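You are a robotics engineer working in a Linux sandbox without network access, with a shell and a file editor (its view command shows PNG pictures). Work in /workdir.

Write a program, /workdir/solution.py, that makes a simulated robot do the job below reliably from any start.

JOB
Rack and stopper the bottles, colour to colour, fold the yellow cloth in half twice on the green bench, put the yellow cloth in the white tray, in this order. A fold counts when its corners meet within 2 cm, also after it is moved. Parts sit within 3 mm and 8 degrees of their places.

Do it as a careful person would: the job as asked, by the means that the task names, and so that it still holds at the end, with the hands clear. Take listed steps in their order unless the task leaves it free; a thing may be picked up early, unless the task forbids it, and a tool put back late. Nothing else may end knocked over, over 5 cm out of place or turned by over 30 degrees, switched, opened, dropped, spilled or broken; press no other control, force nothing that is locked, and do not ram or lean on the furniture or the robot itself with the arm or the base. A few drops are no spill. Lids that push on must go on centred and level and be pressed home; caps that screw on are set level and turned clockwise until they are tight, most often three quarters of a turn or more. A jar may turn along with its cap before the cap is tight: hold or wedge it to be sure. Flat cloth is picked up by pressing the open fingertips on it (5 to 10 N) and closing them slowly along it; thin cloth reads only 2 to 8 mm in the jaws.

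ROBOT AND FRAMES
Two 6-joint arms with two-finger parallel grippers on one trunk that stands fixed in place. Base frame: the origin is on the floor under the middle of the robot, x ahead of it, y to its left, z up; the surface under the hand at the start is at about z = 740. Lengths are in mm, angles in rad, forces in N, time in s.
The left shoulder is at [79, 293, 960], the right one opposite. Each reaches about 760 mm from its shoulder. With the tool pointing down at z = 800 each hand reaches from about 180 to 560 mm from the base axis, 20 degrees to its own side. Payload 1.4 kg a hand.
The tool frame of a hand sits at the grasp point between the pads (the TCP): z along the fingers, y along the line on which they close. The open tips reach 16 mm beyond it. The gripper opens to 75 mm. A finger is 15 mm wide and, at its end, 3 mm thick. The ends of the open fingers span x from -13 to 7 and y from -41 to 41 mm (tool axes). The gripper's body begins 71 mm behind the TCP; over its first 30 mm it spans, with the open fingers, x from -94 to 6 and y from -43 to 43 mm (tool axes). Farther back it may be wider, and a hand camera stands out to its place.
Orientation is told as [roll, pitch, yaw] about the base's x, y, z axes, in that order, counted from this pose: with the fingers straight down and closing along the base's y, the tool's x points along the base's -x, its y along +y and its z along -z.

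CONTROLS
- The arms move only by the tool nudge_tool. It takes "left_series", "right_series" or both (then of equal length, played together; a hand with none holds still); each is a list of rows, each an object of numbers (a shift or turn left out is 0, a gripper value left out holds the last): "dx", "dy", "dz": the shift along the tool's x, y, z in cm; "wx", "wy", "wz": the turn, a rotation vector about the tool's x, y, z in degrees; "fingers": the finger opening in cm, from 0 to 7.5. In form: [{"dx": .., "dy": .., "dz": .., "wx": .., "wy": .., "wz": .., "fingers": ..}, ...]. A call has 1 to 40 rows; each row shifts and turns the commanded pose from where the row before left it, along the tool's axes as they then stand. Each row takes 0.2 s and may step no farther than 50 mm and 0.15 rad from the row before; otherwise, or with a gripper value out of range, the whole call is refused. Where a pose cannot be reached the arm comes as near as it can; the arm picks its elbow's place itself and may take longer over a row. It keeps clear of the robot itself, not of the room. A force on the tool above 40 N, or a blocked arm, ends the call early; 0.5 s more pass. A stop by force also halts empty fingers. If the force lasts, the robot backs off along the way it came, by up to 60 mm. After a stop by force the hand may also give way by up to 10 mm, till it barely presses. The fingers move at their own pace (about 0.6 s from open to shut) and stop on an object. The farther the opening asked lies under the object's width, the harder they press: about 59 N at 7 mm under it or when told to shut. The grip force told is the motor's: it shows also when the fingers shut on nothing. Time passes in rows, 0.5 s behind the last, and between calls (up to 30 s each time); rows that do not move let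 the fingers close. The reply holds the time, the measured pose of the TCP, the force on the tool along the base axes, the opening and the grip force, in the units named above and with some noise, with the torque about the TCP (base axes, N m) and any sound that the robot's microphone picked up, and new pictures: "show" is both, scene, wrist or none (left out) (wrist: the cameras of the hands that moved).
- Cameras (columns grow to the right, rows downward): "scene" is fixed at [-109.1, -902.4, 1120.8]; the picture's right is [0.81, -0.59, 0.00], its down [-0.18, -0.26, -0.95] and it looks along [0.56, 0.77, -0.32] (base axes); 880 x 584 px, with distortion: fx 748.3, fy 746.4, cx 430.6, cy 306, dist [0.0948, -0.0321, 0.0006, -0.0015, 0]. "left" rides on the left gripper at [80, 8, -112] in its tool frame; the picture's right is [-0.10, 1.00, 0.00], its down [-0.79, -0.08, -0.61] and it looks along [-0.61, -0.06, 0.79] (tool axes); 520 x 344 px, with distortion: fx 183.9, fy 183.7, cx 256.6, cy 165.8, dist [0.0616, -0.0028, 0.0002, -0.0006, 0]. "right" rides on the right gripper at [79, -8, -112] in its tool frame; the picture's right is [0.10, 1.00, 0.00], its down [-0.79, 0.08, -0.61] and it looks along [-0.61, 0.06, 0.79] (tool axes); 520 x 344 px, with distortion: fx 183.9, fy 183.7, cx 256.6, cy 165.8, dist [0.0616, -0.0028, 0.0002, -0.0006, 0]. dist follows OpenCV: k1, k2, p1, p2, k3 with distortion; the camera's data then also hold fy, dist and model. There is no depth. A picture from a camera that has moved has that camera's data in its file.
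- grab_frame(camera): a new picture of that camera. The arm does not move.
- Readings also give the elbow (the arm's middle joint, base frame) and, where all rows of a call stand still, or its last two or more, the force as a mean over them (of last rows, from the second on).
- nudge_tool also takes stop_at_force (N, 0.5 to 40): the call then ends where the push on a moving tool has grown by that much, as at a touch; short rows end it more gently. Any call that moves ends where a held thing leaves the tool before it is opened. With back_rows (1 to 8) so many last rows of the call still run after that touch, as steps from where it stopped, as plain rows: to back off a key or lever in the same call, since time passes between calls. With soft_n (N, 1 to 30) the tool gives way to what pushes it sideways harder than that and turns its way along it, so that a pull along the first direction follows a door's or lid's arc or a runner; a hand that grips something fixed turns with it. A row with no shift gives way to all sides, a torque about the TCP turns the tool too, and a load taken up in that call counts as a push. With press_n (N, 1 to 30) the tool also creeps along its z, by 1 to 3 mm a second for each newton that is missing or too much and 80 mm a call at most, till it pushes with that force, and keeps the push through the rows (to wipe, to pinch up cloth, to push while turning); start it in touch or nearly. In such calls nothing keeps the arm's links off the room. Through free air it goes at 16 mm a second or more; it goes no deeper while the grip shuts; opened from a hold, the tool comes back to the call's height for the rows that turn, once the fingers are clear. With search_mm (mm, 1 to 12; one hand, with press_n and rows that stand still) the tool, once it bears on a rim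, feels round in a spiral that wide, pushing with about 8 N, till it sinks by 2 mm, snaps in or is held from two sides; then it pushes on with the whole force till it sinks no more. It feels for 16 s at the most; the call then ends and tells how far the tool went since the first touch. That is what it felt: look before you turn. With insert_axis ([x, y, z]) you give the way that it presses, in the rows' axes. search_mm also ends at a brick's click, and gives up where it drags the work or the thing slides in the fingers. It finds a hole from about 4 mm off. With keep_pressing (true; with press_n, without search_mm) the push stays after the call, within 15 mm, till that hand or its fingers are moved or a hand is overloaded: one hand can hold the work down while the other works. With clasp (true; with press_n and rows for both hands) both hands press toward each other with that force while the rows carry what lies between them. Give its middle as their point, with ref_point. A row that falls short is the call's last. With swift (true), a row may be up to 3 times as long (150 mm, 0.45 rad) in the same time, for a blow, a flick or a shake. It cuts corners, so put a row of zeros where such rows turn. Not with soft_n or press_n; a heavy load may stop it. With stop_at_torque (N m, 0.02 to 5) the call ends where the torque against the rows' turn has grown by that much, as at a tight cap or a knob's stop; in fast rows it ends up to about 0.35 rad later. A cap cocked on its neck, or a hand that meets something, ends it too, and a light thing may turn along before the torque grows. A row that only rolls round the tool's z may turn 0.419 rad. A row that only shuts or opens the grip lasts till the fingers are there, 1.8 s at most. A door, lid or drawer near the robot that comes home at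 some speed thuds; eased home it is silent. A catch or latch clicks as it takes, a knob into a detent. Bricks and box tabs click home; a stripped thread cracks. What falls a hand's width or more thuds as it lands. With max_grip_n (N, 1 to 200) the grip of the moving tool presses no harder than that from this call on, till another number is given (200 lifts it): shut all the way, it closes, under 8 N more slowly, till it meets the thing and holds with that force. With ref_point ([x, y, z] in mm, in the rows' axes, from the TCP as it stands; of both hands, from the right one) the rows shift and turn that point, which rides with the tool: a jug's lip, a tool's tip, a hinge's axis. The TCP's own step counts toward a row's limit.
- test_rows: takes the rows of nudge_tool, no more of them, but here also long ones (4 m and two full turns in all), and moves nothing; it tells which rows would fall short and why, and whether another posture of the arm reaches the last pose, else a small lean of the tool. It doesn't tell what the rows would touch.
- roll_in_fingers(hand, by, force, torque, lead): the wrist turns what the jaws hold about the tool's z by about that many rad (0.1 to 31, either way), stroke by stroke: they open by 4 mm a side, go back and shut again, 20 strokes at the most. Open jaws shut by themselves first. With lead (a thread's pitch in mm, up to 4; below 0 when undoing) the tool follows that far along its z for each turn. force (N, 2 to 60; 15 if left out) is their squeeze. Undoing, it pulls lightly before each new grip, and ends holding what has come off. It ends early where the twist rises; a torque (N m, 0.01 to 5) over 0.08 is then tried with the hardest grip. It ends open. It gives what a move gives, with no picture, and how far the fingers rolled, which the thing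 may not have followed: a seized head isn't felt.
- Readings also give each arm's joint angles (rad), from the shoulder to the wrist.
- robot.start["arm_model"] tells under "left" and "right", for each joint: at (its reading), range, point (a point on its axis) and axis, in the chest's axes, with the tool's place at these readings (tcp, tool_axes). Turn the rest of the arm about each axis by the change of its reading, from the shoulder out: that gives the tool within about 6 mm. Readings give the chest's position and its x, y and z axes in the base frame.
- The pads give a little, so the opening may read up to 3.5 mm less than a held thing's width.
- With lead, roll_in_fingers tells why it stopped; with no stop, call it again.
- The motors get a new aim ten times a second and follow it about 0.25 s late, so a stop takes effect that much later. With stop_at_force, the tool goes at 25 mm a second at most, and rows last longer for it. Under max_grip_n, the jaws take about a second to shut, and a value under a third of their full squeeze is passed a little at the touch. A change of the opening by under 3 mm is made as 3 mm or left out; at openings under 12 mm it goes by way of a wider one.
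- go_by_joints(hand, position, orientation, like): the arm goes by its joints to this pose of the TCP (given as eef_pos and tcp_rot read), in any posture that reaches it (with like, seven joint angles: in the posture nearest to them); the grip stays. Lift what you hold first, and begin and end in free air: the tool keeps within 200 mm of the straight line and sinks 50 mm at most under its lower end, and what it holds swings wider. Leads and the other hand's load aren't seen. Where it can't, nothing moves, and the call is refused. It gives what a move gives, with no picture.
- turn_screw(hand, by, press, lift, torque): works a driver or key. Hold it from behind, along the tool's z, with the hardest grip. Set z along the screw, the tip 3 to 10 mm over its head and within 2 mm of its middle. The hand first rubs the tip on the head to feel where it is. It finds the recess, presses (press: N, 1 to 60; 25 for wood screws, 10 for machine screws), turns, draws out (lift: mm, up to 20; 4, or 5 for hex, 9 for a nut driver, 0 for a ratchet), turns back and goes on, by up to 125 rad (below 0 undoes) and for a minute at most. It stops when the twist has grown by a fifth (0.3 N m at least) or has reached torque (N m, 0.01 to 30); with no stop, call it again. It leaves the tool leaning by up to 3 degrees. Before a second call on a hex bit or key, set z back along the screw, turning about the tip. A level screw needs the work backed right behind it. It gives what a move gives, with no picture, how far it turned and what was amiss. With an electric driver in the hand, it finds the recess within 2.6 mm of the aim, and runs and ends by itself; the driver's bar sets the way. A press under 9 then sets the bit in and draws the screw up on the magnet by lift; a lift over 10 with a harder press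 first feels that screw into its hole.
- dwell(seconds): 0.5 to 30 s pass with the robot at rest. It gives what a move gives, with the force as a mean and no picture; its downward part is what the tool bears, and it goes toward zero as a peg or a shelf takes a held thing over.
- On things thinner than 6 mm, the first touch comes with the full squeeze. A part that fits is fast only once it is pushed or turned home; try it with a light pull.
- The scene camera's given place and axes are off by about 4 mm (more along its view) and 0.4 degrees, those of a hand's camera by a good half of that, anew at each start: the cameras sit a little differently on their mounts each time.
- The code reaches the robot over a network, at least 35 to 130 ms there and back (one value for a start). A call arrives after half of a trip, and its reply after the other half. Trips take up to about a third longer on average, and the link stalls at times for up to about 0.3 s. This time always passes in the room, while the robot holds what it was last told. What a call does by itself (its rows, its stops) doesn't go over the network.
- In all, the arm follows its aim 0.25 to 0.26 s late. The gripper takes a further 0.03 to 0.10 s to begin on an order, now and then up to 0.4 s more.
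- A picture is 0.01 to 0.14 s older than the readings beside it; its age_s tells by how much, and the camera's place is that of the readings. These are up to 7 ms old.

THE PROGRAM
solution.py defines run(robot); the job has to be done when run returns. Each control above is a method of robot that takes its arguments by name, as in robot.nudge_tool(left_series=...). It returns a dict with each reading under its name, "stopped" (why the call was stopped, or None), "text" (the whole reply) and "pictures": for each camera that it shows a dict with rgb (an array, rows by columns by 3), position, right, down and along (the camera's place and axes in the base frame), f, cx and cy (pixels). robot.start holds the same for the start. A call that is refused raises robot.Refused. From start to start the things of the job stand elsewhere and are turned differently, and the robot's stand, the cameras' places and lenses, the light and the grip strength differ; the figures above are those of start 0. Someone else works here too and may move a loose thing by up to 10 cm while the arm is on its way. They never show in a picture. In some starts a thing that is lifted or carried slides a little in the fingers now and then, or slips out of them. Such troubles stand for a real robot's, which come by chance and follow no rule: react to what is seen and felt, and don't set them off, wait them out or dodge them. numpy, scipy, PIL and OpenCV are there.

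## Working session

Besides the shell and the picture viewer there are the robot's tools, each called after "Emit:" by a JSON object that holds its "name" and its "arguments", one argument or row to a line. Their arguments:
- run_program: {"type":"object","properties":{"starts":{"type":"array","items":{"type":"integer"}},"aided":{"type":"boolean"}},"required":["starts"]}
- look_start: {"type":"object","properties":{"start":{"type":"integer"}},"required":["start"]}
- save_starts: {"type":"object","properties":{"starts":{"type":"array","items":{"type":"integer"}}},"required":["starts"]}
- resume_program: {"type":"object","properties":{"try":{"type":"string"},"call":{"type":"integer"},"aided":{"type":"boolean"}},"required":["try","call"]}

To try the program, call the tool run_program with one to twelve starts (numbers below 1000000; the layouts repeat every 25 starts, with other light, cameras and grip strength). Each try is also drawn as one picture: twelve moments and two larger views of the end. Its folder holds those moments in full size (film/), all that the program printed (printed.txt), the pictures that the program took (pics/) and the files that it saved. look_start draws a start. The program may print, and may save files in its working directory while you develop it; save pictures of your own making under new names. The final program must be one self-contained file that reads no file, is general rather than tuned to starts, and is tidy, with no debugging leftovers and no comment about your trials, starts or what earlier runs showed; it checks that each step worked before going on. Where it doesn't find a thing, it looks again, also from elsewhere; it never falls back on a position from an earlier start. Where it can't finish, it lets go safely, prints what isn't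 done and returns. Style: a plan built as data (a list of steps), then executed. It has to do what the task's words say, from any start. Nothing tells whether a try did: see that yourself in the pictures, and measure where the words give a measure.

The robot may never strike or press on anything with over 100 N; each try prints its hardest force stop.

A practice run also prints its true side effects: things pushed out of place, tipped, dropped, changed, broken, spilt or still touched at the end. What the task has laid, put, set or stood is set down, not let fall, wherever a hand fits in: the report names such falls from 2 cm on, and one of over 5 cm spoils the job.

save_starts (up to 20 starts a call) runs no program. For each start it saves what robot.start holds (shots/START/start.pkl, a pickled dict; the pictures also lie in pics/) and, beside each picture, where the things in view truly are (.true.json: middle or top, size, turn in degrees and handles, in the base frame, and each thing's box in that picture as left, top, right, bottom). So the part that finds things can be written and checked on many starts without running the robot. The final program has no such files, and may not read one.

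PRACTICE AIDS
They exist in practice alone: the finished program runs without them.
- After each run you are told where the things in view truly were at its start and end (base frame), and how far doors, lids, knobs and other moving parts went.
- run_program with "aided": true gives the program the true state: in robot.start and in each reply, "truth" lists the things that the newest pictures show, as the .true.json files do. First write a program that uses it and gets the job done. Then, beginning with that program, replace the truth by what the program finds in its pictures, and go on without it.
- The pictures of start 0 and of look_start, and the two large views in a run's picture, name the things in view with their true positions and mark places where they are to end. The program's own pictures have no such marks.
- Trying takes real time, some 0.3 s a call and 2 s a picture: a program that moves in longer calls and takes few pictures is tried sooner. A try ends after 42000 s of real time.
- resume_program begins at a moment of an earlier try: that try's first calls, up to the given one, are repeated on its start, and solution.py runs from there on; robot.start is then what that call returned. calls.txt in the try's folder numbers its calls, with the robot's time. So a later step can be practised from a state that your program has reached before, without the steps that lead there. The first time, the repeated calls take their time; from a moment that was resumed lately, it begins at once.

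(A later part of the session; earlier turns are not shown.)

```bash
cd /workdir/dev && cat m1_base.py
```

```text
"""Rack and stopper three bottles, fold a cloth twice and lay it in a tray."""
import cv2
import numpy as np
from scipy.ndimage import gaussian_filter1d, map_coordinates
from scipy.spatial.transform import Rotation

BENCH = 740.0
UP = np.array([0.0, 0.0, 1.0])
FINGERS_DOWN = np.diag([-1.0, 1.0, -1.0])
SIDES = ("left", "right")
COLOURS = ("red", "blue", "black")


class Trouble(Exception):
    """A step did not work out."""


# ---------------------------------------------------------------- geometry

def turn(vector):
    return cv2.Rodrigues(np.array(vector, float))[0]


def turn_of(matrix):
    return Rotation.from_matrix(matrix).as_rotvec()


def pose(position, axes=np.eye(3)):
    frame = np.eye(4)
    frame[:3, :3], frame[:3, 3] = axes, position
    return frame


def inverse(frame):
    return pose(-frame[:3, :3].T @ frame[:3, 3], frame[:3, :3].T)


def apply(frame, points):
    return np.asarray(points, float) @ frame[:3, :3].T + frame[:3, 3]


def shifted(frame, shift, rotation=(0, 0, 0)):
    """The frame moved, and turned about its own origin, in the outer axes."""
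    return pose(frame[:3, 3] + shift, turn(rotation) @ frame[:3, :3])


def gap(a, b):
    """Shift and turn that lead from frame a to frame b."""
    return np.r_[b[:3, 3] - a[:3, 3], turn_of(b[:3, :3] @ a[:3, :3].T)]


def unit(vectors):
    return vectors / np.maximum(np.linalg.norm(vectors, axis=-1, keepdims=True), 1e-9)


def bearing(vector):
    return float(np.degrees(np.arctan2(vector[1], vector[0])))


def aim(tilt, heading):
    """Tool axes with the fingers leaning toward a heading; they close level, across it."""
    return turn(UP * np.radians(heading)) @ turn([0, -np.radians(tilt), 0]) @ FINGERS_DOWN


def circle(radius, height, angles):
    return np.c_[radius * np.cos(angles), radius * np.sin(angles), np.full(len(angles), height)]


def line(a, b, step=30.0, rows=None):
    """Poses from a to b, about a step apart, that ease in and out."""
    way = gap(a, b)
    length = max(np.linalg.norm(way[:3]), 300 * np.linalg.norm(way[3:]))
    rows = rows or int(np.ceil(1.3 * length / step)) + 1
    time = np.arange(1, rows + 1) / rows
    share = 0.4 * time + 0.6 * time * time * (3 - 2 * time)
    return [shifted(a, s * way[:3], s * way[3:]) for s in share]


# ---------------------------------------------------------------- arms

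class Arm:
    """One arm: its joints, what its readings are off by, and how it trails its command."""

    JOINTS = [0, 1, 3, 4, 5, 6]
    OFFSET, SAG, BASE, SLACK, MOUNT = slice(0, 6), slice(6, 9), slice(9, 15), slice(15, 21), slice(21, 27)
    SPREAD = np.r_[np.radians([1.5, 2, 2, 4, 2.5, 2.5]), np.radians([0.7, 0.7, 0.7]),
                   5, 5, 6, np.radians([0.7, 0.7, 0.3]),
                   1.2, 1.2, 1.2, np.radians([0.3, 0.3, 0.3]),
                   1.5, 1.5, 1.5, np.radians([0.2, 0.2, 0.2])]
    FRICTION = np.radians([0.28, 0.75, 0.75, 0.55, 0.35, 0.35])

    def __init__(self, side, start):
        model = start["arm_model"][side]
        chest = pose(start["chest position"], np.array(start["chest axes"]).T)
        self.side = side
        self.home = np.array(model["at"])[self.JOINTS]
        self.range = np.array(model["range"])[self.JOINTS]
        self.points = apply(chest, np.array(model["point"])[self.JOINTS])
        self.axes = unit(np.array(model["axis"])[self.JOINTS] @ chest[:3, :3].T)
        self.tool = chest @ pose(model["tcp"], Rotation.from_matrix(np.array(model["tool_axes"]).T).as_matrix())
        self.base = self.points[0]
        self.error = np.zeros(len(self.SPREAD))
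        # The readings are nearly right in position in the middle of the reach, whatever the joints' offsets.
        middle = pose(self.base + [400, 0, -100], FINGERS_DOWN)
        self.trim = np.c_[self.jacobian(self.solve(middle, self.home)[0])[1][:3],
                          np.cross(np.eye(3), middle[:3, 3] - self.base).T]
        self.lag = np.array([-self.FRICTION, self.FRICTION])
        self.take(start)
        self.command = self.read
        self.lead = np.zeros(6)
        self.opening = self.width
        self.load = None

    def take(self, reply):
        side = self.side
        self.q = np.array(reply[side + "_joint angles"])[self.JOINTS]
        self.read = pose(reply[side + "_eef_pos"],
                         Rotation.from_euler("xyz", reply[side + "_tcp_rot"]).as_matrix() @ FINGERS_DOWN)
        self.q = self.solve(self.read, self.q)[0]
        self.width = reply[side + "_grip_width"]
        self.force = np.array(reply[side + "_contact_force"])

    def chain(self, q):
        """The tool's pose at these joint angles, and each joint's point and axis."""
        frame, points, axes = np.eye(4), [], []
        for point, axis, angle in zip(self.points, self.axes, q - self.home):
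            points.append(frame[:3, :3] @ point + frame[:3, 3])
            axes.append(frame[:3, :3] @ axis)
            rotation = turn(axis * angle)
            frame = frame @ pose(point - rotation @ point, rotation)
        return frame @ self.tool, np.array(points), np.array(axes)

    def jacobian(self, q):
        tool, points, axes = self.chain(q)
        return tool, np.vstack([np.cross(axes, tool[:3, 3] - points).T, axes.T])

    def solve(self, goal, q):
        """Joint angles that read as this pose, and how far they fall short."""
        weight = np.array([1, 1, 1, 200, 200, 200])
        for _ in range(40):
            tool, jacobian = self.jacobian(q)
            miss = gap(tool, goal) * weight
            if np.linalg.norm(miss) < 0.02:
                break
            jacobian = jacobian * weight[:, None]
            change = jacobian.T @ np.linalg.solve(jacobian @ jacobian.T + 20 * np.eye(6), miss)
            q = np.clip(q + change * min(1, 0.3 / np.abs(change).max()), *self.range.T)
        return q, np.linalg.norm(miss)

    def truly(self, q, error=None):
        """Where the tool truly is when the joints read q."""
        error = self.error if error is None else error
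        tool, points, _ = self.chain(q)
        outward = unit((points[3] - self.base) * [1, 1, 0])
        levers = np.array([(points[3] - points[1]) / 400, (points[2] - points[3]) / 250,
                           (points[3] - tool[:3, 3]) / 150]) @ outward
        sag = np.r_[0, levers * error[self.SAG], 0, 0]
        tool = self.chain(q + error[self.OFFSET] + sag)[0]
        base, slack = error[self.BASE], error[self.SLACK]
        trim = self.trim @ np.r_[error[self.OFFSET], base[3:]]
        tool = pose(self.base + base[:3] - trim, turn(base[3:])) @ pose(-self.base) @ tool
        return shifted(tool, slack[:3], slack[3:])

    @property
    def pose(self):
        return self.truly(self.q)

    def joints_for(self, goal, q=None):
        """Joint readings at which the tool truly has this pose, and how far they fall short."""
        q, miss = self.q if q is None else q, 0.0
        for _ in range(3):
            q, miss = self.solve(self.chain(q)[0] @ inverse(self.truly(q)) @ goal, q)
        return q, miss

    def room(self, goal):
        """How far, in degrees, the joints stay from their limits and from a stretched elbow."""
        seed = self.home.copy()
        seed[0] = self.axes[0, 2] * np.radians(self.heading_to(goal[:3, 3]))
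        q, miss = self.joints_for(goal, seed)
        if miss > 1:
            return -miss
        return float(np.degrees(min(np.min(q - self.range[:, 0]), np.min(self.range[:, 1] - q), q[2] - 0.35)))

    def heading_to(self, point):
        return bearing(np.asarray(point)[:2] - self.base[:2])

    def rows_to(self, postures, leads):
        """Rows for nudge_tool that command these postures; None where a step is too long."""
        rows, command = [], self.command
        for q, lead in zip(postures, leads):
            goal = self.chain(q + lead)[0]
            step = inverse(command) @ goal
            shift, rotation = step[:3, 3], turn_of(step[:3, :3])
            excess = max(np.linalg.norm(shift) / 49, np.linalg.norm(rotation) / 0.147, 1)
            shift, rotation = shift / excess, rotation / excess
            command = command @ pose(shift, turn(rotation))
            rows.append(dict(zip(("dx", "dy", "dz", "wx", "wy", "wz"),
                                 map(float, np.r_[shift / 10, np.degrees(rotation)]))))
        self.command = command
        return rows

    def plan(self, path):
        """Postures along a path, each with the lead that makes up for the joints' friction."""
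        postures, leads, q, lead = [], [], self.q, self.lead
        for goal in path:
            last, q = q, self.joints_for(goal, q)[0]
            share = np.minimum(np.abs(q - last) / np.radians(0.15), 1)
            lead = lead + share * (np.where(q > last, self.lag[1], self.lag[0]) - lead)
            postures.append(q)
            leads.append(lead)
        return postures, leads

    def stretch(self):
        """How far each joint's command lies beyond its reading."""
        return self.solve(self.command, self.q)[0] - self.q

    def learn(self, motion):
        """Note how the joints trailed in a free move that ended with this motion."""
        stretch = self.stretch()
        for joint in np.flatnonzero(np.abs(motion) > np.radians(0.4)):
            way = int(motion[joint] > 0)
            change = np.clip(stretch[joint] - self.lag[way, joint], -0.012, 0.012)
            self.lag[way, joint] += 0.5 * change
            self.lag[1 - way, joint] += 0.15 * change
```

```bash
cd /workdir/dev && cat m2_vision.py m3_world.py
```

```text
# ---------------------------------------------------------------- pictures

FINGER_TIP = np.array([[6, 0, 16], [6, 3, 16], [-8, 0, 16], [6, 8, -15], [6, 0, -15], [-24, 0, -15]])
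FINGER_ROOT = np.array([[6, 8, -15], [6, 0, -15], [-24, 0, -15], [6, 24, -50], [6, 27, -66], [6, 0, -66],
                        [-88, 0, -66]])
PALM = np.array([[8, -64, -60], [8, 64, -60], [8, -45, -105], [8, 45, -105], [-30, -45, -150], [-30, 45, -150]])
EDGE_WEIGHTS = {"red": (1, -0.6, -0.6), "blue": (-1, -0.1, 0.8), "black": (-0.4, -0.4, -0.3),
                "white": (1.2, -1.2, 0.3)}
BENCH_COLOUR = np.array([127.0, 150.0, 135.0])


def ramp(values, low, high):
    return np.clip((values - low) / (high - low), 0, 1)


def sample(image, pixels):
    return map_coordinates(image, [pixels[..., 1], pixels[..., 0]], order=1, mode="nearest")


class View:
    """A picture, the pose of its camera and what of it the grippers hide."""

    def __init__(self, picture):
        axes = np.column_stack([picture["right"], picture["down"], picture["along"]])
        self.given = pose(picture["position"], Rotation.from_matrix(axes).as_matrix())
        self.camera = self.given
        self.focal = np.array([picture["f"], picture.get("fy", picture["f"])])
        self.centre = np.array([picture["cx"], picture["cy"]])
        self.distortion = np.array(picture.get("dist", np.zeros(5)), float)
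        self.rgb = self.balanced(np.asarray(picture["rgb"], np.float32))
        self.hidden = np.zeros(self.rgb.shape[:2], np.uint8)
        red, green, blue = cv2.GaussianBlur(self.rgb, (0, 0), 0.6).transpose(2, 0, 1)
        total = red + green + blue + 30
        self.shares = {
            "red": ramp((red - np.maximum(green, blue) - abs(green - blue)) / total, 0.05, 0.13),
            "blue": ramp((blue - np.maximum(red, green)) / total, 0.025, 0.08),
            "yellow": ramp((np.minimum(red, green) - blue) / total, 0.07, 0.13) * (red > 0.95 * green),
        }
        plain = 1 - np.maximum(self.shares["red"], self.shares["blue"])
        self.shares["black"] = ramp(np.maximum(np.maximum(red, green), blue), 95, 73) * plain
        self.shares["white"] = (ramp((green - red) / total, 0.038, 0.018) * ramp(green, 70, 100)
                                * plain * (1 - self.shares["yellow"]))

    @staticmethod
    def balanced(rgb):
        """The picture with its brightness and colour cast set by the green bench."""
        red, green, blue = rgb.transpose(2, 0, 1)
        bench = (green > 1.07 * red) & (green > 1.04 * blue) & (green > 70)
        if bench.mean() < 0.02:
            return rgb
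        return rgb * np.clip(BENCH_COLOUR / np.median(rgb[bench], axis=0), 0.7, 1.45).astype(np.float32)

    @property
    def eye(self):
        return self.camera[:3, 3]

    def project(self, points, camera=None):
        camera = self.camera if camera is None else camera
        local = (np.asarray(points, float) - camera[:3, 3]) @ camera[:3, :3]
        depth = np.maximum(local[..., 2], 1.0)
        x, y = local[..., 0] / depth, local[..., 1] / depth
        k1, k2, p1, p2, k3 = self.distortion
        square = np.minimum(x * x + y * y, 4.0)
        radial = 1 + square * (k1 + square * (k2 + square * k3))
        return np.stack([x * radial + 2 * p1 * x * y + p2 * (square + 2 * x * x),
                         y * radial + 2 * p2 * x * y + p1 * (square + 2 * y * y)], -1) * self.focal + self.centre

    def rays(self, pixels):
        matrix = np.array([[self.focal[0], 0, self.centre[0]], [0, self.focal[1], self.centre[1]], [0, 0, 1]])
        flat = cv2.undistortPoints(np.asarray(pixels, float).reshape(-1, 1, 2), matrix, self.distortion)
        return np.c_[flat.reshape(-1, 2), np.ones(len(flat))] @ self.camera[:3, :3].T

    def on_plane(self, pixels, height):
        rays = self.rays(pixels)
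        return self.eye + rays * ((height - self.eye[2]) / np.minimum(rays[:, 2], -1e-3))[:, None]

    def hide(self, points, margin=2):
        """Mark the convex hull of these points as hidden."""
        points = points[(points - self.eye) @ self.camera[:3, 2] > 10]
        if len(points) > 2:
            hull = cv2.convexHull(np.clip(self.project(points), -4000, 4000).round().astype(np.int32))
            cv2.fillConvexPoly(self.hidden, hull, 1)
            cv2.polylines(self.hidden, [hull], True, 1, 2 * margin)

    def hide_gripper(self, tool, width, margin=2):
        for hull in (FINGER_TIP, FINGER_ROOT):
            for side in (-1, 1):
                self.hide(apply(tool, (hull + [0, width / 2, 0]) * [1, side, 1]), margin)
        self.hide(apply(tool, PALM), margin)

    def shows(self, pixels):
        size = np.array(self.hidden.shape[::-1])
        inside = np.all((pixels > 2) & (pixels < size - 3), axis=-1)
        cells = np.clip(pixels, 0, size - 1).round().astype(int)
        return inside & (self.hidden[cells[..., 1], cells[..., 0]] == 0)

    def edges(self, colour, points, inward, reach):
        """Look across an outline for the colour's edge: its pixels, normals and where there was one."""
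        pixels = self.project(points)
        along = unit(self.project(points + 0.2 * np.cross(inward, unit(points - self.eye))) - pixels)
        normals = along[:, ::-1] * [-1, 1]
        normals *= np.sign(np.sum((self.project(points + 0.2 * inward) - pixels) * normals, 1))[:, None]
        steps = np.arange(-reach - 1.5, reach + 1.51, 0.25)
        across = pixels[:, None] + steps[None, :, None] * normals[:, None]
        image = self.rgb @ np.array(EDGE_WEIGHTS[colour], np.float32)
        profile = sum(sample(image, across + k * along[:, None]) for k in (-1, 0, 1)) / 3
        slope = 4 * gaussian_filter1d(profile, 2.6, axis=1, order=1, mode="nearest")
        best, each = np.argmax(slope[:, 6:-6], 1) + 6, np.arange(len(points))
        before, peak, after = slope[each, best - 1], slope[each, best], slope[each, best + 1]
        offset = steps[best] + 0.125 * np.clip((before - after) / np.minimum(before - 2 * peak + after, -1e-6), -1, 1)
        found = pixels + offset[:, None] * normals
        sharp = (peak > 6) & (peak >= before) & (peak >= after)
        coloured = sample(self.shares[colour], found + 1.5 * normals) > 0.25
        return found, normals, sharp & coloured & self.shows(found)


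# ---------------------------------------------------------------- things

RING_OUTER, RING_INNER, RING_FLOOR, RING_TOP = 28.8, 23.35, 10.0, 26.0
BOTTLE_RADIUS, BAND_LOW, BAND_HIGH, BOTTLE_SHOULDER, BOTTLE_TOP, NECK_RADIUS = 22.3, 20.0, 30.1, 42.0, 78.0, 8.5
HEAD_RADIUS, HEAD_LOW, HEAD_HIGH, STOPPER_TOP = 8.25, 13.4, 28.2, 42.0
TRAY_HALF, TRAY_RIM, TRAY_FLOOR = np.array([135.0, 120.0]), 25.0, 4.0
WORK_AREA = np.array([[300.0, -650.0], [720.0, 600.0]])


class Thing:
    """A rigid thing on the bench; place is the x, y, z of its foot and its turn about z."""

    SOLIDS = {"ring": [(RING_OUTER, RING_TOP)], "stopper": [(HEAD_RADIUS, HEAD_HIGH), (2.5, STOPPER_TOP)],
              "bottle": [(BOTTLE_RADIUS, BOTTLE_SHOULDER), (NECK_RADIUS, BOTTLE_TOP)], "tray": []}
    LEVEL = {"ring": RING_TOP, "bottle": 25.0, "stopper": 21.0, "tray": 15.0}

    def __init__(self, kind, colour):
        self.kind, self.colour = kind, colour
        self.name = f"{colour} {kind}"
        self.place = np.array([0, 0, BENCH + (TRAY_FLOOR if kind in ("bottle", "stopper") else 0), 0.0])
        self.known = self.seen = self.held = False
        self.seat = self.guest = None

    @property
    def foot(self):
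        return self.place[:3].copy()

    @property
    def frame(self):
        return pose(self.place[:3], turn(UP * self.place[3]))

    def outline(self, eye):
        """Points on the edges of its colour as seen from eye, and the way into the colour, in its frame."""
        return joined(self.tray_edges(eye) if self.kind == "tray" else self.round_edges(eye), eye)

    def round_edges(self, eye):
        distance, toward = np.hypot(eye[0], eye[1]), np.arctan2(eye[1], eye[0])
        angles = np.radians(np.arange(-176, 180, 16 if self.kind == "stopper" else 8))
        facing = np.cos(angles)

        def arc(radius, height, where, outward, upward):
            radial = circle(1, 0, toward + angles[where])
            return radial * radius + UP * height, np.cross(UP, radial), outward * radial + upward * UP

        def flanks(radius, low, high):
            half = np.arccos(min(radius / distance, 1))
            radial = circle(1, 0, toward + np.repeat([-half, half], 4))
            return radial * radius + np.tile(np.linspace(low + 3, high - 3, 4), 2)[:, None] * UP, UP, -radial

        if self.kind == "bottle":
            near = facing > BOTTLE_RADIUS / distance + 0.12
            return [arc(BOTTLE_RADIUS, BAND_LOW, near, 0, 1), arc(BOTTLE_RADIUS, BAND_HIGH, near, 0, -1)]
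        if self.kind == "stopper":
            return [arc(HEAD_RADIUS, HEAD_LOW, facing > HEAD_RADIUS / distance + 0.1, -1, 1),
                    arc(HEAD_RADIUS, HEAD_HIGH, (facing < 0) & (facing > -0.8), -1, -1),
                    flanks(HEAD_RADIUS, HEAD_LOW, HEAD_HIGH)]
        near = facing - RING_OUTER / distance
        pieces = [arc(RING_OUTER, RING_FLOOR, near > 0.05, -1, 1), arc(RING_OUTER, RING_TOP, near < -0.05, -1, -1)]
        if distance > 2.5 * RING_OUTER:
            pieces.append(flanks(RING_OUTER, RING_FLOOR, RING_TOP))
        if self.guest is None:
            for height, other in ((RING_TOP, RING_FLOOR), (RING_FLOOR, RING_TOP)):
                rim = circle(RING_INNER, height, toward + angles)
                through = eye + (rim - eye) * (other - eye[2]) / (height - eye[2])
                pieces.append(arc(RING_INNER, height, np.hypot(*through.T[:2]) < RING_INNER - 1.5, 1, 0))
        return pieces

    @staticmethod
    def tray_edges(eye):
        pieces = []
        for axis in (0, 1):
            for side in (-1, 1):
                outward, along = side * np.eye(3)[axis], np.eye(3)[1 - axis]
                facing = eye @ outward > TRAY_HALF[axis]
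                stations = np.linspace(-1, 1, 16)[:, None] * (TRAY_HALF[1 - axis] - 20)
                height = 1.0 if facing else TRAY_RIM - 0.5
                pieces.append((outward * TRAY_HALF[axis] + stations * along + UP * height, along, -outward))
        return pieces

    def hides(self, points, eye, frame=None):
        """Which of these points lie behind it."""
        back = inverse(self.frame if frame is None else frame)
        eye, covered = apply(back, eye), np.zeros(len(points), bool)
        rays = apply(back, points) - eye
        square = np.sum(rays[:, :2] ** 2, 1) + 1e-9
        nearest = -(rays[:, :2] @ eye[:2]) / square
        miss = np.sum((eye[:2] + nearest[:, None] * rays[:, :2]) ** 2, 1)
        for radius, top in self.SOLIDS[self.kind]:
            half = np.sqrt(np.maximum((radius + 0.7) ** 2 - miss, 0) / square)
            enter, leave = np.maximum(nearest - half, 0), np.minimum(nearest + half, 1)
            heights = eye[2] + np.array([enter, leave]) * rays[:, 2]
            covered |= (enter < leave) & (heights.min(0) < top + 0.7) & (heights.max(0) > 0)
        return covered


class Load:
    """A thing in the fingers and its pose in the tool frame."""

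    def __init__(self, thing, frame):
        self.thing, self.frame = thing, frame
        self.cover = np.diag(np.square([0.5, 0.5, 0.5, 0.008, 0.012, 0.008]))
        self.seen = self.slid = False


def finger_outline(width, eye):
    """Points on the outline of both fingertips in the tool frame, and the way into the fingers."""
    depths, pieces = np.linspace(12, -6, 7), []
    edges = [(np.c_[np.full(7, 6.7), np.linspace(2.8, 6.0, 7), depths], (0, 0.15, -1), (0, -1, 0)),
             (np.c_[np.linspace(-8.0, -22.2, 7), np.zeros(7), depths], (-0.7, 0, -1), (0, 1, 0)),
             (np.array([[5.7, 1.2, 16], [5.7, 1.8, 16]]), (0, 1, 0), (-1, 0, 0))]
    for points, along, hint in edges:
        for mirror in np.array([[1, 1, 1], [1, -1, 1]]):
            pieces.append(((points + [0, width / 2, 0]) * mirror, along * mirror, hint * mirror))
    return joined(pieces, eye)


def joined(pieces, eye):
    """One outline from pieces of points, their direction and a hint at the inner side."""
    points, along, hint = (np.vstack([np.broadcast_to(piece[k], piece[0].shape) for piece in pieces])
                           for k in range(3))
    inward = unit(np.cross(along, points - eye))
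    return points, inward * np.sign(np.sum(inward * hint, 1))[:, None]


def match(view, thing, points, inward, shifts):
    """How well the outline, moved by each shift, parts the thing's colour from the rest; 0 to 1."""
    depth = max(2.2, 1.3 * np.linalg.norm(points.mean(0) - view.eye) / view.focal[0])
    inner, outer = (view.project(points + side * depth * inward + shifts[:, None]) for side in (1, -1))
    shown = view.shows(inner) & view.shows(outer)
    share = view.shares[thing.colour]
    contrast = (sample(share, inner) * (1 - sample(share, outer))) * shown
    return contrast.sum(1) / np.maximum(shown.sum(1), 0.6 * len(points))


def grid(reach, step):
    steps = np.arange(-reach, reach + step / 2, step)
    x, y = np.meshgrid(steps, steps)
    return np.c_[x.ravel(), y.ravel(), np.zeros(x.size)]


# ---------------------------------------------------------------- the world as estimated

class World:
    """A Kalman filter over the arms' errors and the things' places, fed by the hands' pictures."""

    EDGE_NOISE = 0.45

    def __init__(self, arms):
        self.arms = arms
        self.things = {thing.name: thing for thing in
                       [Thing(kind, colour) for kind in ("ring", "bottle", "stopper") for colour in COLOURS]
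                       + [Thing("tray", "white")]}
        self.state = np.concatenate([arm.error for arm in arms.values()]
                                    + [thing.place for thing in self.things.values()])
        self.cover = np.eye(len(self.state))
        self.slots, start = {}, 0
        for arm in arms.values():
            slot = self.slots[arm] = np.arange(start, start + len(arm.error))
            arm.error = self.state[start:slot[-1] + 1]
            self.cover[slot, slot] = arm.SPREAD ** 2
            start += len(slot)
        for thing in self.things.values():
            self.slots[thing] = np.arange(start, start + 4)
            thing.place = self.state[start:start + 4]
            start += 4
        self.last = {arm: arm.read for arm in arms.values()}
        self.mounted = set()

    def __getitem__(self, name):
        return self.things[name]

    def put(self, thing, place, spread, height_spread=0.3):
        """Forget what was known of a thing's place and assume this one."""
        slot = self.slots[thing]
        thing.place[:len(place)] = place
        self.cover[slot, :] = self.cover[:, slot] = 0
        self.cover[slot, slot] = np.square([spread, spread, height_spread, 0.3])
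        thing.known = True

    def age(self, arm):
        """The play in an arm changes as it moves; things may creep a little."""
        way = gap(self.last[arm], arm.read)
        self.last[arm] = arm.read
        kept = 0.99 * np.exp(-(np.linalg.norm(way[:3]) + 200 * np.linalg.norm(way[3:])) / 120)
        slot = self.slots[arm][arm.SLACK]
        self.state[slot] *= kept
        self.cover[slot, :] *= kept
        self.cover[:, slot] *= kept
        self.cover[slot, slot] += (1 - kept ** 2) * arm.SPREAD[arm.SLACK] ** 2
        for thing in self.things.values():
            slot = self.slots[thing][:2]
            self.cover[slot, slot] += (0.1 if thing.seat is None else 0.3) ** 2

    @staticmethod
    def camera(arm, view, error=None):
        mount = (arm.error if error is None else error)[arm.MOUNT]
        return arm.truly(arm.q, error) @ shifted(inverse(arm.read) @ view.given, mount[:3], mount[3:])

    def slopes(self, arm, place_of):
        """How a pose that depends on the arm's errors changes with the state."""
        here, slopes = place_of(arm.error), np.zeros((6, len(self.state)))
        for k, spread in enumerate(arm.SPREAD):
            error = arm.error.copy()
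            error[k] += 0.01 * spread
            slopes[:, self.slots[arm][k]] = gap(here, place_of(error)) / (0.01 * spread)
        return slopes

    @staticmethod
    def pixel_slopes(view, points, normals):
        """How the pixels of these points move along the normals as the points move."""
        pixels = view.project(points)
        return np.column_stack([np.sum((view.project(points + 0.01 * axis) - pixels) * normals, 1) / 0.01
                                for axis in np.eye(3)])

    def linearise(self, view, camera_slopes, thing, local, pixels, normals):
        points = apply(thing.frame, local)
        pull = self.pixel_slopes(view, points, normals)
        slopes = -np.c_[pull, np.cross(points - view.eye, pull)] @ camera_slopes
        slopes[:, self.slots[thing]] += np.c_[pull, np.cross(points - thing.foot, pull)[:, 2]]
        return slopes, np.sum((pixels - view.project(points)) * normals, 1)

    def correct(self, prior, slopes, misses, noise):
        """One Gauss-Newton step from the prior state; returns the covariance that it leaves."""
        slopes, misses = slopes / noise[:, None], misses / noise
        cover = np.linalg.solve(np.eye(len(prior)) + self.cover @ slopes.T @ slopes, self.cover)
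        self.state[:] = prior + cover @ slopes.T @ (misses + slopes @ (self.state - prior))
        return (cover + cover.T) / 2

    def touch(self, arm, point, height, noise=1.0):
        """Take in that this point of the tool rests at a known height."""
        self.age(arm)
        slopes = self.slopes(arm, lambda error: arm.truly(arm.q, error) @ pose(point))[2:3]
        miss = np.array([height - apply(arm.pose, point)[2]])
        self.cover = self.correct(self.state.copy(), slopes, miss, np.array([noise]))

    def outline(self, view, thing, frame=None):
        """The thing's outline in the base frame, without what other things hide."""
        frame = thing.frame if frame is None else frame
        local, inward = thing.outline(apply(inverse(frame), view.eye))
        points = apply(frame, local)
        clear = np.ones(len(points), bool)
        for other in self.things.values():
            if other is not thing and other.known and not other.held and other is not thing.seat:
                clear &= ~other.hides(points, view.eye)
        for arm in self.arms.values():
            if arm.load and arm.load.thing is not thing:
                clear &= ~arm.load.thing.hides(points, view.eye, arm.pose @ arm.load.frame)
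        return points[clear], inward[clear] @ frame[:3, :3].T

    def search_near(self, view, thing, reach):
        """The best place near the one assumed and its score; None if that is out of sight."""
        points, inward = self.outline(view, thing)
        if np.sum(view.shows(view.project(points))) < (10 if thing.kind == "stopper" else 18):
            return None
        shifts = grid(reach, max(1.0, reach / 12))
        scores = match(view, thing, points, inward, shifts)
        best = np.argmax(scores - 0.1 * np.linalg.norm(shifts, axis=1) / reach)
        return thing.place + np.r_[shifts[best], 0], scores[best]

    def search_all(self, view, thing):
        """The best place anywhere on the bench, and its score."""
        rows, columns = np.nonzero((view.shares[thing.colour] > 0.6) & (view.hidden == 0))
        best = (thing.place.copy(), 0.0)
        if len(rows) < 8:
            return best
        spots = view.on_plane(np.c_[columns, rows], thing.place[2] + thing.LEVEL[thing.kind])[:, :2]
        spots = spots[np.all((spots > WORK_AREA[0]) & (spots < WORK_AREA[1]), axis=1)]
        tray = thing.kind == "tray"
        cells, counts = np.unique(np.round(spots / (70 if tray else 30)), axis=0, return_counts=True)
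        shifts = grid(36, 4) if tray else grid(30, 1.5)
        for cell in cells[counts >= (60 if tray else 4)]:
            for angle in np.radians(np.arange(-90, 90, 6)) if tray else [0.0]:
                frame = pose(np.r_[cell * (70 if tray else 30), thing.place[2]], turn(UP * angle))
                local, inward = thing.outline(apply(inverse(frame), view.eye))
                pick = slice(None, None, 1 if thing.kind == "stopper" else 2)
                scores = match(view, thing, apply(frame, local[pick]), inward[pick] @ frame[:3, :3].T, shifts)
                for other in self.things.values():
                    if other is not thing and other.known and not other.held and other.colour == thing.colour:
                        apart = other.SOLIDS[other.kind][0][0] + thing.SOLIDS[thing.kind][0][0] + 6
                        scores[np.linalg.norm((frame[:3, 3] + shifts - other.foot)[:, :2], axis=1) < apart] = 0
                if scores.max() > best[1]:
                    best = np.r_[frame[:3, 3] + shifts[scores.argmax()], angle], scores.max()
        return best

    def sight(self, view, thing, camera_slopes):
        """Where the picture roughly shows the thing, or None; a thing that was moved is placed anew."""
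        if thing.known:
            spot = apply(thing.frame, [[0, 0, thing.LEVEL[thing.kind]]] * 2)
            pull = self.pixel_slopes(view, spot, np.eye(2))
            slopes = self.linearise(view, camera_slopes, thing, spot - thing.foot, np.zeros((2, 2)), np.eye(2))[0]
            slopes = np.linalg.pinv(pull[:, :2], 1e-3) @ slopes
            doubt = np.sqrt(np.linalg.eigvalsh(slopes @ self.cover @ slopes.T)[-1])
            near = self.search_near(view, thing, np.clip(3 * doubt + 2, 4, 45))
            if near is None or near[1] > 0.45:
                return near and near[0]
            if thing.seat is not None:
                return None
        if thing.kind in ("bottle", "stopper") and not self[thing.colour + " ring"].known:
            return None
        place, score = self.search_all(view, thing)
        if score < 0.62:
            return None
        moved = thing.known and thing.kind in ("bottle", "stopper")
        self.put(thing, place, 100, 2.0 if moved else 0.3)
        return place

    def observe(self, arm, picture, kinds=("ring", "bottle", "stopper")):
        """Take in a picture of this arm's camera and return its view."""
        self.age(arm)
        view = View(picture)
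        if arm not in self.mounted and arm.width > 70:
            self.find_mount(arm, view)
        view.camera = self.camera(arm, view)
        view.hide_gripper(arm.pose, arm.width)
        for other in self.arms.values():
            if other is not arm:
                view.hide_gripper(other.pose, other.width, 6)
        camera_slopes = self.slopes(arm, lambda error: self.camera(arm, view, error))
        sighted = {}
        for thing in self.things.values():
            thing.seen = False
            place = self.sight(view, thing, camera_slopes) if thing.kind in kinds and not thing.held else None
            if place is not None:
                level = np.array([[0, 0, thing.LEVEL[thing.kind]]] * 2)
                sighted[thing] = level, view.project(level + place[:3]), np.eye(2)
        prior, cover = self.state.copy(), self.cover
        for reach in (None, None, 3.0, 2.0, 1.5, 1.5):
            rows = []
            for thing, rough in sighted.items():
                marks = rough if reach is None else self.marks(view, thing, reach)
                thing.seen = marks is not None
                if thing.seen:
                    rows.append(self.linearise(view, camera_slopes, thing, *marks))
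            if not rows:
                self.state[:], cover = prior, self.cover
                break
            slopes, misses = np.vstack([r[0] for r in rows]), np.concatenate([r[1] for r in rows])
            noise = (np.full(len(misses), 1.5) if reach is None
                     else self.EDGE_NOISE * np.sqrt(1 + (misses / (0.25 * reach)) ** 2))
            cover = self.correct(prior, slopes, misses, noise)
            view.camera = self.camera(arm, view)
        self.cover = cover
        view.camera = self.camera(arm, view)
        if arm.load:
            self.find_load(arm, view)
        return view

    def find_mount(self, arm, view):
        """Tell from the fingertips in its picture how the camera sits on the hand."""
        prior, slot = self.state.copy(), self.slots[arm][arm.MOUNT]
        for reach in (6.0, 4.0, 2.0, 1.5):
            view.camera = inverse(arm.pose) @ self.camera(arm, view)
            points, inward = finger_outline(arm.width, view.eye)
            pixels, normals, good = view.edges("black", points, inward, reach)
            pull = self.pixel_slopes(view, points, normals)
            slopes = np.zeros((len(points), len(prior)))
            slopes[:, slot] = -np.c_[pull, np.cross(points - view.eye, pull)]
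            misses = np.sum((pixels - view.project(points)) * normals, 1)
            noise = np.where(good, 0.4, 1e3) * np.sqrt(1 + (misses / (0.4 * reach)) ** 2)
            cover = self.correct(prior, slopes, misses, noise)
        if np.mean(good & (np.abs(misses) < 0.5)) > 0.8:
            self.cover = cover
            self.mounted.add(arm)
        else:
            self.state[:] = prior

    def find_load(self, arm, view):
        """Measure how the held thing sits in the fingers; it may have slid."""
        load, tool = arm.load, arm.pose
        thing, middle = load.thing, UP * load.thing.LEVEL[load.thing.kind]
        centred, best = load.frame @ pose(middle), None
        shifts = grid(12, 0.75)[:, [0, 2, 1]]
        for swing in np.radians([0, -8, 8, -16, 16, -25, 25]):
            frame = shifted(centred, 0, [0, swing, 0])
            points, inward = self.outline(view, thing, tool @ frame @ pose(-middle))
            if len(points):
                scores = match(view, thing, points, inward, shifts @ tool[:3, :3].T)
                scores -= 0.012 * np.linalg.norm(shifts, axis=1) + 0.4 * abs(swing)
                if best is None or scores.max() > best[0]:
                    best = scores.max(), shifted(frame, shifts[scores.argmax()])
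        load.seen = load.slid = False
        if best is None or best[0] < 0.25:
            return
        loose = np.diag(np.square([3, 0.3, 3, 0.005, 0.1, 0.005]))
        for cover in (load.cover + 1e-4 * loose, load.cover + loose):
            frame = best[1]
            for reach in (2.5, 1.5, 1.5, 1.5):
                marks = self.marks(view, thing, reach, tool @ frame @ pose(-middle))
                if marks is None:
                    break
                points = apply(tool @ frame, marks[0] - middle)
                pull = self.pixel_slopes(view, points, marks[2]) @ tool[:3, :3]
                slopes = np.c_[pull, np.cross((marks[0] - middle) @ frame[:3, :3].T, pull)]
                misses = np.sum((marks[1] - view.project(points)) * marks[2], 1)
                noise = self.EDGE_NOISE * np.sqrt(1 + (misses / (0.25 * reach)) ** 2)
                weighted = slopes / noise[:, None]
                after = np.linalg.inv(np.linalg.inv(cover) + weighted.T @ weighted)
                change = after @ weighted.T @ ((misses + slopes @ gap(centred, frame)) / noise)
                frame = shifted(centred, change[:3], change[3:])
            load.seen = marks is not None
            if load.seen and (load.slid or change @ np.linalg.solve(cover, change) < 9):
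                load.frame, load.cover = frame @ pose(-middle), after + np.diag(np.square([0.15] * 3 + [0.003] * 3))
                return
            load.slid = True

    def marks(self, view, thing, reach, frame=None):
        """The edges found for a thing: points in its frame, pixels and normals; None if too few."""
        frame = thing.frame if frame is None else frame
        points, inward = self.outline(view, thing, frame)
        shown = view.shows(view.project(points))
        if shown.sum() < 6:
            return None
        pixels, normals, good = view.edges(thing.colour, points[shown], inward[shown], reach)
        if good.sum() < max(6, 0.45 * shown.sum()):
            return None
        return apply(inverse(frame), points[shown][good]), pixels[good], normals[good]
```

```bash
cd /workdir/dev && cat m4_motion.py m5_bottles.py hooks.py e3.py dbg.py build.sh
```

```text
# ---------------------------------------------------------------- moving and looking

class Cell:
    """The robot with its two arms and what it knows of the bench."""

    def __init__(self, robot):
        self.robot = robot
        self.arms = {side: Arm(side, robot.start) for side in SIDES}
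        self.left, self.right = self.arms["left"], self.arms["right"]
        self.world = World(self.arms)
        self.reply = robot.start

    def send(self, rows, **options):
        """Play the rows of each arm; True if they ran to their end."""
        self.reply = self.robot.nudge_tool(**{arm.side + "_series": series for arm, series in rows.items()},
                                           **options)
        for arm in self.arms.values():
            arm.take(self.reply)
        if self.reply["stopped"]:
            for arm in rows:
                arm.command, arm.lead = arm.read, np.zeros(6)
        return not self.reply["stopped"]

    def glide(self, paths, fingers=None, free=True, **options):
        """Lead the tools along paths of equal length, one pose to a row."""
        plans = {arm: arm.plan(path) for arm, path in paths.items()}
        starts = {arm: arm.q for arm in paths}
        count = len(next(iter(paths.values())))
        for first in range(0, count, 40):
            rows = {}
            for arm, (postures, leads) in plans.items():
                rows[arm] = arm.rows_to(postures[first:first + 40], leads[first:first + 40])
                arm.lead = leads[first + len(rows[arm]) - 1]
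                if fingers is not None:
                    rows[arm][0]["fingers"] = fingers / 10
            if not self.send(rows, **options):
                return False
        for arm, (postures, _) in plans.items():
            if free:
                arm.learn(postures[-1] - (postures[-4] if count > 3 else starts[arm]))
        return True

    def move(self, arm, *goals, step=30.0, **options):
        path = [arm.pose]
        for goal in goals:
            path += line(path[-1], goal, step)
        return self.glide({arm: path[1:]}, **options)

    def settle(self, arm, goal, point=(0, 0, 0), tolerance=0.7, tries=6):
        """Coax the joints until this point of the tool is where the goal puts it."""
        for _ in range(tries):
            miss = apply(goal, point) - apply(arm.pose, point)
            if np.linalg.norm(miss * [1, 1, 0.4]) < tolerance and np.linalg.norm(gap(arm.pose, goal)[3:]) < 0.02:
                return True
            twist = gap(arm.pose, goal)[3:]
            weight = np.array([1, 1, 0.5, 40, 40, 25])
            tool, jacobian = arm.jacobian(arm.q)
            jacobian[:3] += np.cross(jacobian[3:].T, tool[:3, :3] @ point).T
            jacobian *= weight[:, None]
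            need = np.linalg.solve(jacobian.T @ jacobian + 30 ** 2 * np.eye(6),
                                   jacobian.T @ (np.r_[miss, twist] * weight))
            stretch = arm.stretch()
            lead = np.where(need > 0, np.maximum(stretch, 0.8 * arm.lag[1]), np.minimum(stretch, 0.8 * arm.lag[0]))
            arm.lead = np.where(np.abs(need) > np.radians(0.05), lead, stretch)
            if not self.send({arm: arm.rows_to([arm.q + need / 2, arm.q + need], [arm.lead] * 2)}):
                break
        return False

    def grip(self, arms, opening, rows=2, **options):
        self.send({arm: [{"fingers": opening / 10}] + [{}] * rows for arm in arms}, **options)

    def look(self, arm, kinds=("ring", "bottle", "stopper")):
        self.send({arm: [{}]}, show="wrist")
        return self.world.observe(arm, self.reply["pictures"][arm.side], kinds)

    def rise(self, arm, height, **options):
        """Go straight up to this height of the tool, if it is lower."""
        if arm.pose[2, 3] < height - 3:
            self.move(arm, shifted(arm.pose, UP * (height - arm.pose[2, 3])), **options)


# ---------------------------------------------------------------- bottles and stoppers

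CAMERA_PLACE, CAMERA_RADIUS = np.array([80.0, 0.0, -112.0]), 24.0
PAD = np.array([0.0, 0.0, 9.0])


def survey(cell, wanted):
    """Look over the bench from one place after another until the wanted things are found."""
    arm, world = cell.left, cell.world
    stations = [(390, 260), (390, 120), (390, 400), (470, 260), (470, 130), (470, 400), (330, 200), (430, 0)]
    cell.rise(arm, BENCH + 170)
    for x, y in stations:
        cell.move(arm, pose([x, y, BENCH + 185], aim(22, arm.heading_to([x, y]))), fingers=75)
        cell.look(arm)
        if all(thing.seen for thing in wanted):
            return
    if not all(thing.known for thing in wanted):
        raise Trouble("cannot find the " + ", ".join(thing.name for thing in wanted if not thing.known))


def clearance(world, tool, width, spared):
    """How far the camera, its stalk and the fingers stay from the standing things."""
    balls = [(CAMERA_PLACE, CAMERA_RADIUS), ((45, 0, -112), 12), ((10, 0, -100), 12)]
    for side in (-1, 1):
        balls += [((0, side * (width / 2 + 2), 10), 6), ((-8, side * (width / 2 + 4), -12), 12),
                  ((-8, side * (width / 2 + 10), -42), 15), ((-35, side * (width / 2 + 5), -45), 15)]
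    centres, radii = apply(tool, [ball[0] for ball in balls]), np.array([ball[1] for ball in balls])
    least = 100.0
    for thing in world.things.values():
        if thing.known and not thing.held and thing not in spared:
            for radius, top in thing.SOLIDS[thing.kind]:
                across = np.linalg.norm((centres - thing.foot)[:, :2], axis=1) - radius
                above = centres[:, 2] - thing.foot[2] - top
                least = min(least, np.min(np.hypot(np.maximum(across, 0), np.maximum(above, 0)) - radii))
    return least


def best_hold(cell, arm, thing, height, opening):
    """Tool axes to take a standing thing at this height: in reach, clear of the rest, and steep."""
    spot, choices = thing.foot + UP * height, []
    for swing in (0, -15, 15, -30, 30, -45, 45, -60, 60):
        for tilt in range(5, 50, 5):
            axes = aim(tilt, arm.heading_to(spot) + swing)
            tool = pose(spot - axes @ PAD, axes)
            free = clearance(cell.world, tool, opening, [thing])
            cost = tilt + 0.2 * abs(swing) + 3 * max(0, 14 - free)
            choices.append((cost, tool))
    for _, tool in sorted(choices, key=lambda choice: choice[0]):
        if min(arm.room(tool), arm.room(shifted(tool, UP * 75))) > 12:
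            return tool[:3, :3]
    raise Trouble(f"the {thing.name} is out of reach")


HOLDS = {"bottle": dict(height=29.0, opening=66.0, width=2 * BOTTLE_RADIUS, force=25),
         "stopper": dict(height=23.0, opening=40.0, width=2 * HEAD_RADIUS, force=25)}


def pick(cell, thing):
    """Take a standing bottle or stopper between the pads."""
    arm, world, hold = cell.left, cell.world, HOLDS[thing.kind]

    def grasp(rise=0.0):
        return pose(thing.foot + UP * (hold["height"] + rise) - axes @ PAD, axes)

    for _ in range(5):
        axes, aimed = best_hold(cell, arm, thing, hold["height"], hold["opening"]), thing.foot
        cell.rise(arm, BENCH + 140)
        back = unit(axes[:, 0] * [1, 1, 0]) * 25
        cell.move(arm, shifted(grasp(), back + UP * (BENCH + 140 - grasp()[2, 3])), fingers=hold["opening"])
        cell.look(arm)
        if not thing.seen:
            survey(cell, [thing])
        elif np.linalg.norm(thing.foot - aimed) < 8:
            aimed = thing.foot
            cell.move(arm, grasp(55 if thing.kind == "bottle" else 35), step=20)
            cell.look(arm)
            if thing.seen and np.linalg.norm(thing.foot - aimed) < 4:
                break
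    else:
        raise Trouble(f"cannot get over the {thing.name}")
    cell.move(arm, grasp(8), grasp(2), step=12)
    cell.look(arm)
    cell.settle(arm, grasp(), PAD)
    cell.grip([arm], 0, rows=5, max_grip_n=hold["force"])
    if abs(arm.width - hold["width"] + 1) > 4:
        raise Trouble(f"the fingers read {arm.width:.0f} mm on the {thing.name}")
    frame = inverse(arm.pose) @ thing.frame
    frame[1, 3] -= apply(frame, UP * hold["height"])[1]
    arm.load, thing.held = Load(thing, frame), True
    cell.look(arm)


def holding(arm):
    return arm.load is not None and abs(arm.width - HOLDS[arm.load.thing.kind]["width"] + 1) < 4


def upright_at(arm, foot, heading):
    """The tool's pose that puts the held thing upright with its foot here."""
    axis = arm.load.frame[:3, 2]
    axes = aim(np.degrees(np.arctan2(-axis[0], -axis[2])), heading)
    axes = turn(np.cross(axes @ axis, UP)) @ axes
    return pose(foot - axes @ arm.load.frame[:3, 3], axes)


def held_foot(arm):
    return apply(arm.pose, arm.load.frame[:3, 3])


def mouth_of(seat):
    return seat.foot + UP * (RING_TOP if seat.kind == "ring" else BOTTLE_TOP)


def line_up(cell, arm, seat, heading, above, tolerance):
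    """Bring the held thing over the mouth of its seat, by sight."""
    for _ in range(4):
        cell.look(arm)
        if not holding(arm):
            raise Trouble(f"the {arm.load.thing.name} slipped out")
        miss = mouth_of(seat) + UP * above - held_foot(arm)
        if np.linalg.norm(miss * [1, 1, 0.3]) < tolerance:
            return
        goal = upright_at(arm, mouth_of(seat) + UP * above, heading)
        if np.linalg.norm(miss) > 4:
            cell.move(arm, goal, step=8)
        cell.settle(arm, goal, arm.load.frame[:3, 3], 0.7 * tolerance)


def seat(cell, thing, place):
    """Carry the held thing to its ring or bottle and lower it in."""
    arm = cell.left
    depth = RING_TOP - RING_FLOOR if thing.kind == "bottle" else HEAD_LOW
    heading = arm.heading_to(place.foot)
    carry = BENCH + (58 if thing.kind == "bottle" else 112)
    cell.move(arm, shifted(arm.pose, UP * 16), step=6)
    cell.move(arm, shifted(arm.pose, UP * (carry - held_foot(arm)[2])), step=20)
    over = np.r_[place.foot[:2], carry]
    cell.move(arm, upright_at(arm, over + unit((thing.foot - over) * [1, 0, 0]) * 55, heading),
              upright_at(arm, over, heading), step=22)
    line_up(cell, arm, place, heading, carry - mouth_of(place)[2], 3)
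    for _ in range(5):
        line_up(cell, arm, place, heading, 5, 0.8)
        cell.move(arm, shifted(arm.pose, UP * (mouth_of(place)[2] - 7 - held_foot(arm)[2])), step=3, free=False)
        if held_foot(arm)[2] < mouth_of(place)[2] - 3.5:
            break
        cell.look(arm)
        cell.move(arm, shifted(arm.pose, UP * 6), step=4)
    else:
        raise Trouble(f"the {thing.name} does not go in")
    cell.move(arm, shifted(arm.pose, UP * (mouth_of(place)[2] - depth - 10 - held_foot(arm)[2])), step=4, free=False)
    cell.look(arm)
    cell.move(arm, arm.pose, free=False)
    cell.grip([arm], HOLDS[thing.kind]["width"] + 16, rows=3)
    arm.load, thing.held, thing.seat, place.guest = None, False, place, thing
    cell.world.put(thing, mouth_of(place) - UP * depth, 1.0, 0.3)
    cell.move(arm, shifted(arm.pose, UP * 10), step=5)
    cell.look(arm)
    cell.rise(arm, BENCH + 150, step=20)


# ---- development only
import pickle, time, copy, sys, traceback, json
np.set_printoptions(suppress=True, linewidth=220, precision=1)
LOG = []; T0 = time.time()
def _caller():
    f = sys._getframe(2); names = []
    while f and len(names) < 5:
        n = f.f_code.co_name
        if n not in ('send', 'glide', '_send', '<listcomp>', 'run', 'main', '_observe') and not n.startswith('_'): names.append('%s:%d' % (n, f.f_lineno) if names else n)
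        if n == 'run': break
        f = f.f_back
    return '<'.join(names[:3])
_send0 = Cell.send
NCALL = [0]
def _send(self, rows, **o):
    t = time.time(); ok = _send0(self, rows, **o); NCALL[0] += 1
    r = self.reply
    s = '#%d %.0fs %s' % (NCALL[0], r['time'], _caller())
    for a in rows:
        z = a.pose[:3, 2]
        s += ' %s%s t%.0f w%.1f F%s' % (a.side[0].upper(), a.pose[:3, 3], np.degrees(np.arccos(-z[2])), a.width, a.force.round())
        if a.load: s += ' foot%s' % held_foot(a)
    if r['stopped']: s += ' STOPPED ' + str(r['stopped'])
    extra = [l for l in r['text'].split('\n') if not l.startswith(('left_', 'right_', 'time', 'chest', 'left joints', 'right joints'))]
    print(s, ' | '.join(extra)[:300])
    LOG.append(('send', NCALL[0], {k: v for k, v in r.items() if k != 'pictures'}, {a.side: (a.pose, a.command) for a in self.arms.values()}, {k: v for k, v in r.get('pictures', {}).items() if k == 'scene'}))
    return ok
Cell.send = _send
_observe0 = World.observe
def _plain(o):
    return dict(state=o.state.copy(), cover=o.cover.copy(), mounted=[a.side for a in o.mounted], last={a.side: v for a, v in o.last.items()},
        things={n: {k: (v.name if isinstance(v, Thing) else copy.deepcopy(v)) for k, v in vars(t).items() if k != 'place'} for n, t in o.things.items()},
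        arms={s: dict(q=a.q, read=a.read, width=a.width, load=a.load and (a.load.thing.name, a.load.frame.copy(), a.load.cover.copy())) for s, a in o.arms.items()})
def _observe(self, arm, picture, *a, **k):
    LOG.append(('look', NCALL[0], arm.side, picture, _plain(self), a))
    before = arm.pose; v = _observe0(self, arm, picture, *a, **k); g = gap(before, arm.pose)
    print('   seen', ''.join('X' if t.seen else '.' for t in self.things.values()), 'corr', g[:3], np.degrees(g[3:]),
          ('load %s%s %s ax %s' % (arm.load.seen, ' SLID' * arm.load.slid, arm.load.frame[:3, 3], np.degrees((arm.pose @ arm.load.frame)[:2, 2]))) if arm.load else '')
    return v
World.observe = _observe
def run(robot):
    LOG.append(('start', 0, robot.start))
    try: main(robot)
    except Exception: traceback.print_exc(file=sys.stdout)
    finally:
        pickle.dump(LOG, open('log.pkl', 'wb')); print('real time %.0f' % (time.time() - T0))
        print('\n' * 3000)
def main(robot):
    cell = Cell(robot); W = cell.world
    survey(cell, [t for t in W.things.values() if t.kind != 'tray'])
    for kind, to in (('bottle', 'ring'), ('stopper', 'bottle')):
        for c in COLOURS:
            print('=====', c, kind, W[c + ' ' + kind].place, W[c + ' ' + to].place)
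            pick(cell, W[c + ' ' + kind]); seat(cell, W[c + ' ' + kind], W[c + ' ' + to])
import sys,pickle,glob,os,time,json
sys.path.insert(0,'/workdir/dev')
for f in sorted(glob.glob('/workdir/dev/m[0-9]_*.py')): exec(compile(open(f).read(),f,'exec'))
np.set_printoptions(suppress=True,linewidth=200,precision=2)
def overlay(world,view,Z=2,extra=()):
    I=cv2.resize(np.clip(view.rgb,0,255).astype(np.uint8),None,fx=Z,fy=Z,interpolation=cv2.INTER_CUBIC)
    px=lambda q:tuple(np.clip((q+.5)*Z-.5,-9999,9999).round().astype(int))
    cs,_=cv2.findContours(cv2.resize(view.hidden,None,fx=Z,fy=Z,interpolation=cv2.INTER_NEAREST),cv2.RETR_LIST,cv2.CHAIN_APPROX_NONE); cv2.drawContours(I,cs,-1,(0,200,200),1)
    for t in world.things.values():
        if t.known and not t.held:
            P,_=world.outline(view,t)
            for q in view.project(P): cv2.circle(I,px(q),1,(0,255,0) if t.seen else (255,0,255),-1)
    for a in world.arms.values():
        if a.load:
            P,_=world.outline(view,a.load.thing,a.pose@a.load.frame)
            for q in view.project(P): cv2.circle(I,px(q),1,(255,255,0),-1)
    for P in extra:
        for q in view.project(P): cv2.circle(I,px(q),2,(255,0,0),-1)
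    return I
def sheet(ims,cols,name='/workdir/pics/a.png'):
    h=max(i.shape[0] for i in ims); w=max(i.shape[1] for i in ims); rows=(len(ims)+cols-1)//cols
    S=np.zeros((h*rows,w*cols,3),np.uint8)
    for k,i in enumerate(ims): S[k//cols*h:k//cols*h+i.shape[0],k%cols*w:k%cols*w+i.shape[1]]=i
    cv2.imwrite(name,S[...,::-1])
def truthmap(tr):
    T={t['name']:t for t in tr}; out={}
    for i,c in enumerate(['black','blue','red']):
        if 'bottle rack' in T: out[c+' ring']=np.array(T['bottle rack']['centre'][:2])+[5,(i-1)*72]
        if c+' density bottle' in T: out[c+' bottle']=np.array(T[c+' density bottle']['centre'][:2])
        if c+' stopper' in T: out[c+' stopper']=np.array(T[c+' stopper']['centre'][:2])
    if 'cloth tray' in T: out['white tray']=np.array(T['cloth tray']['top'][:2])
    return out
def lastrun(): return sorted(glob.glob('/workdir/runs/*'))[-1]
#!/bin/bash
cd /workdir/dev
if [ "$1" = final ]; then cat m[0-9]_*.py > ../solution.py
else (cat m[0-9]_*.py | sed 's/^def run(robot):/def main(robot):/'; cat hooks.py $1) > ../solution.py; fi
python3 -m py_compile ../solution.py && wc -l ../solution.py; date
```

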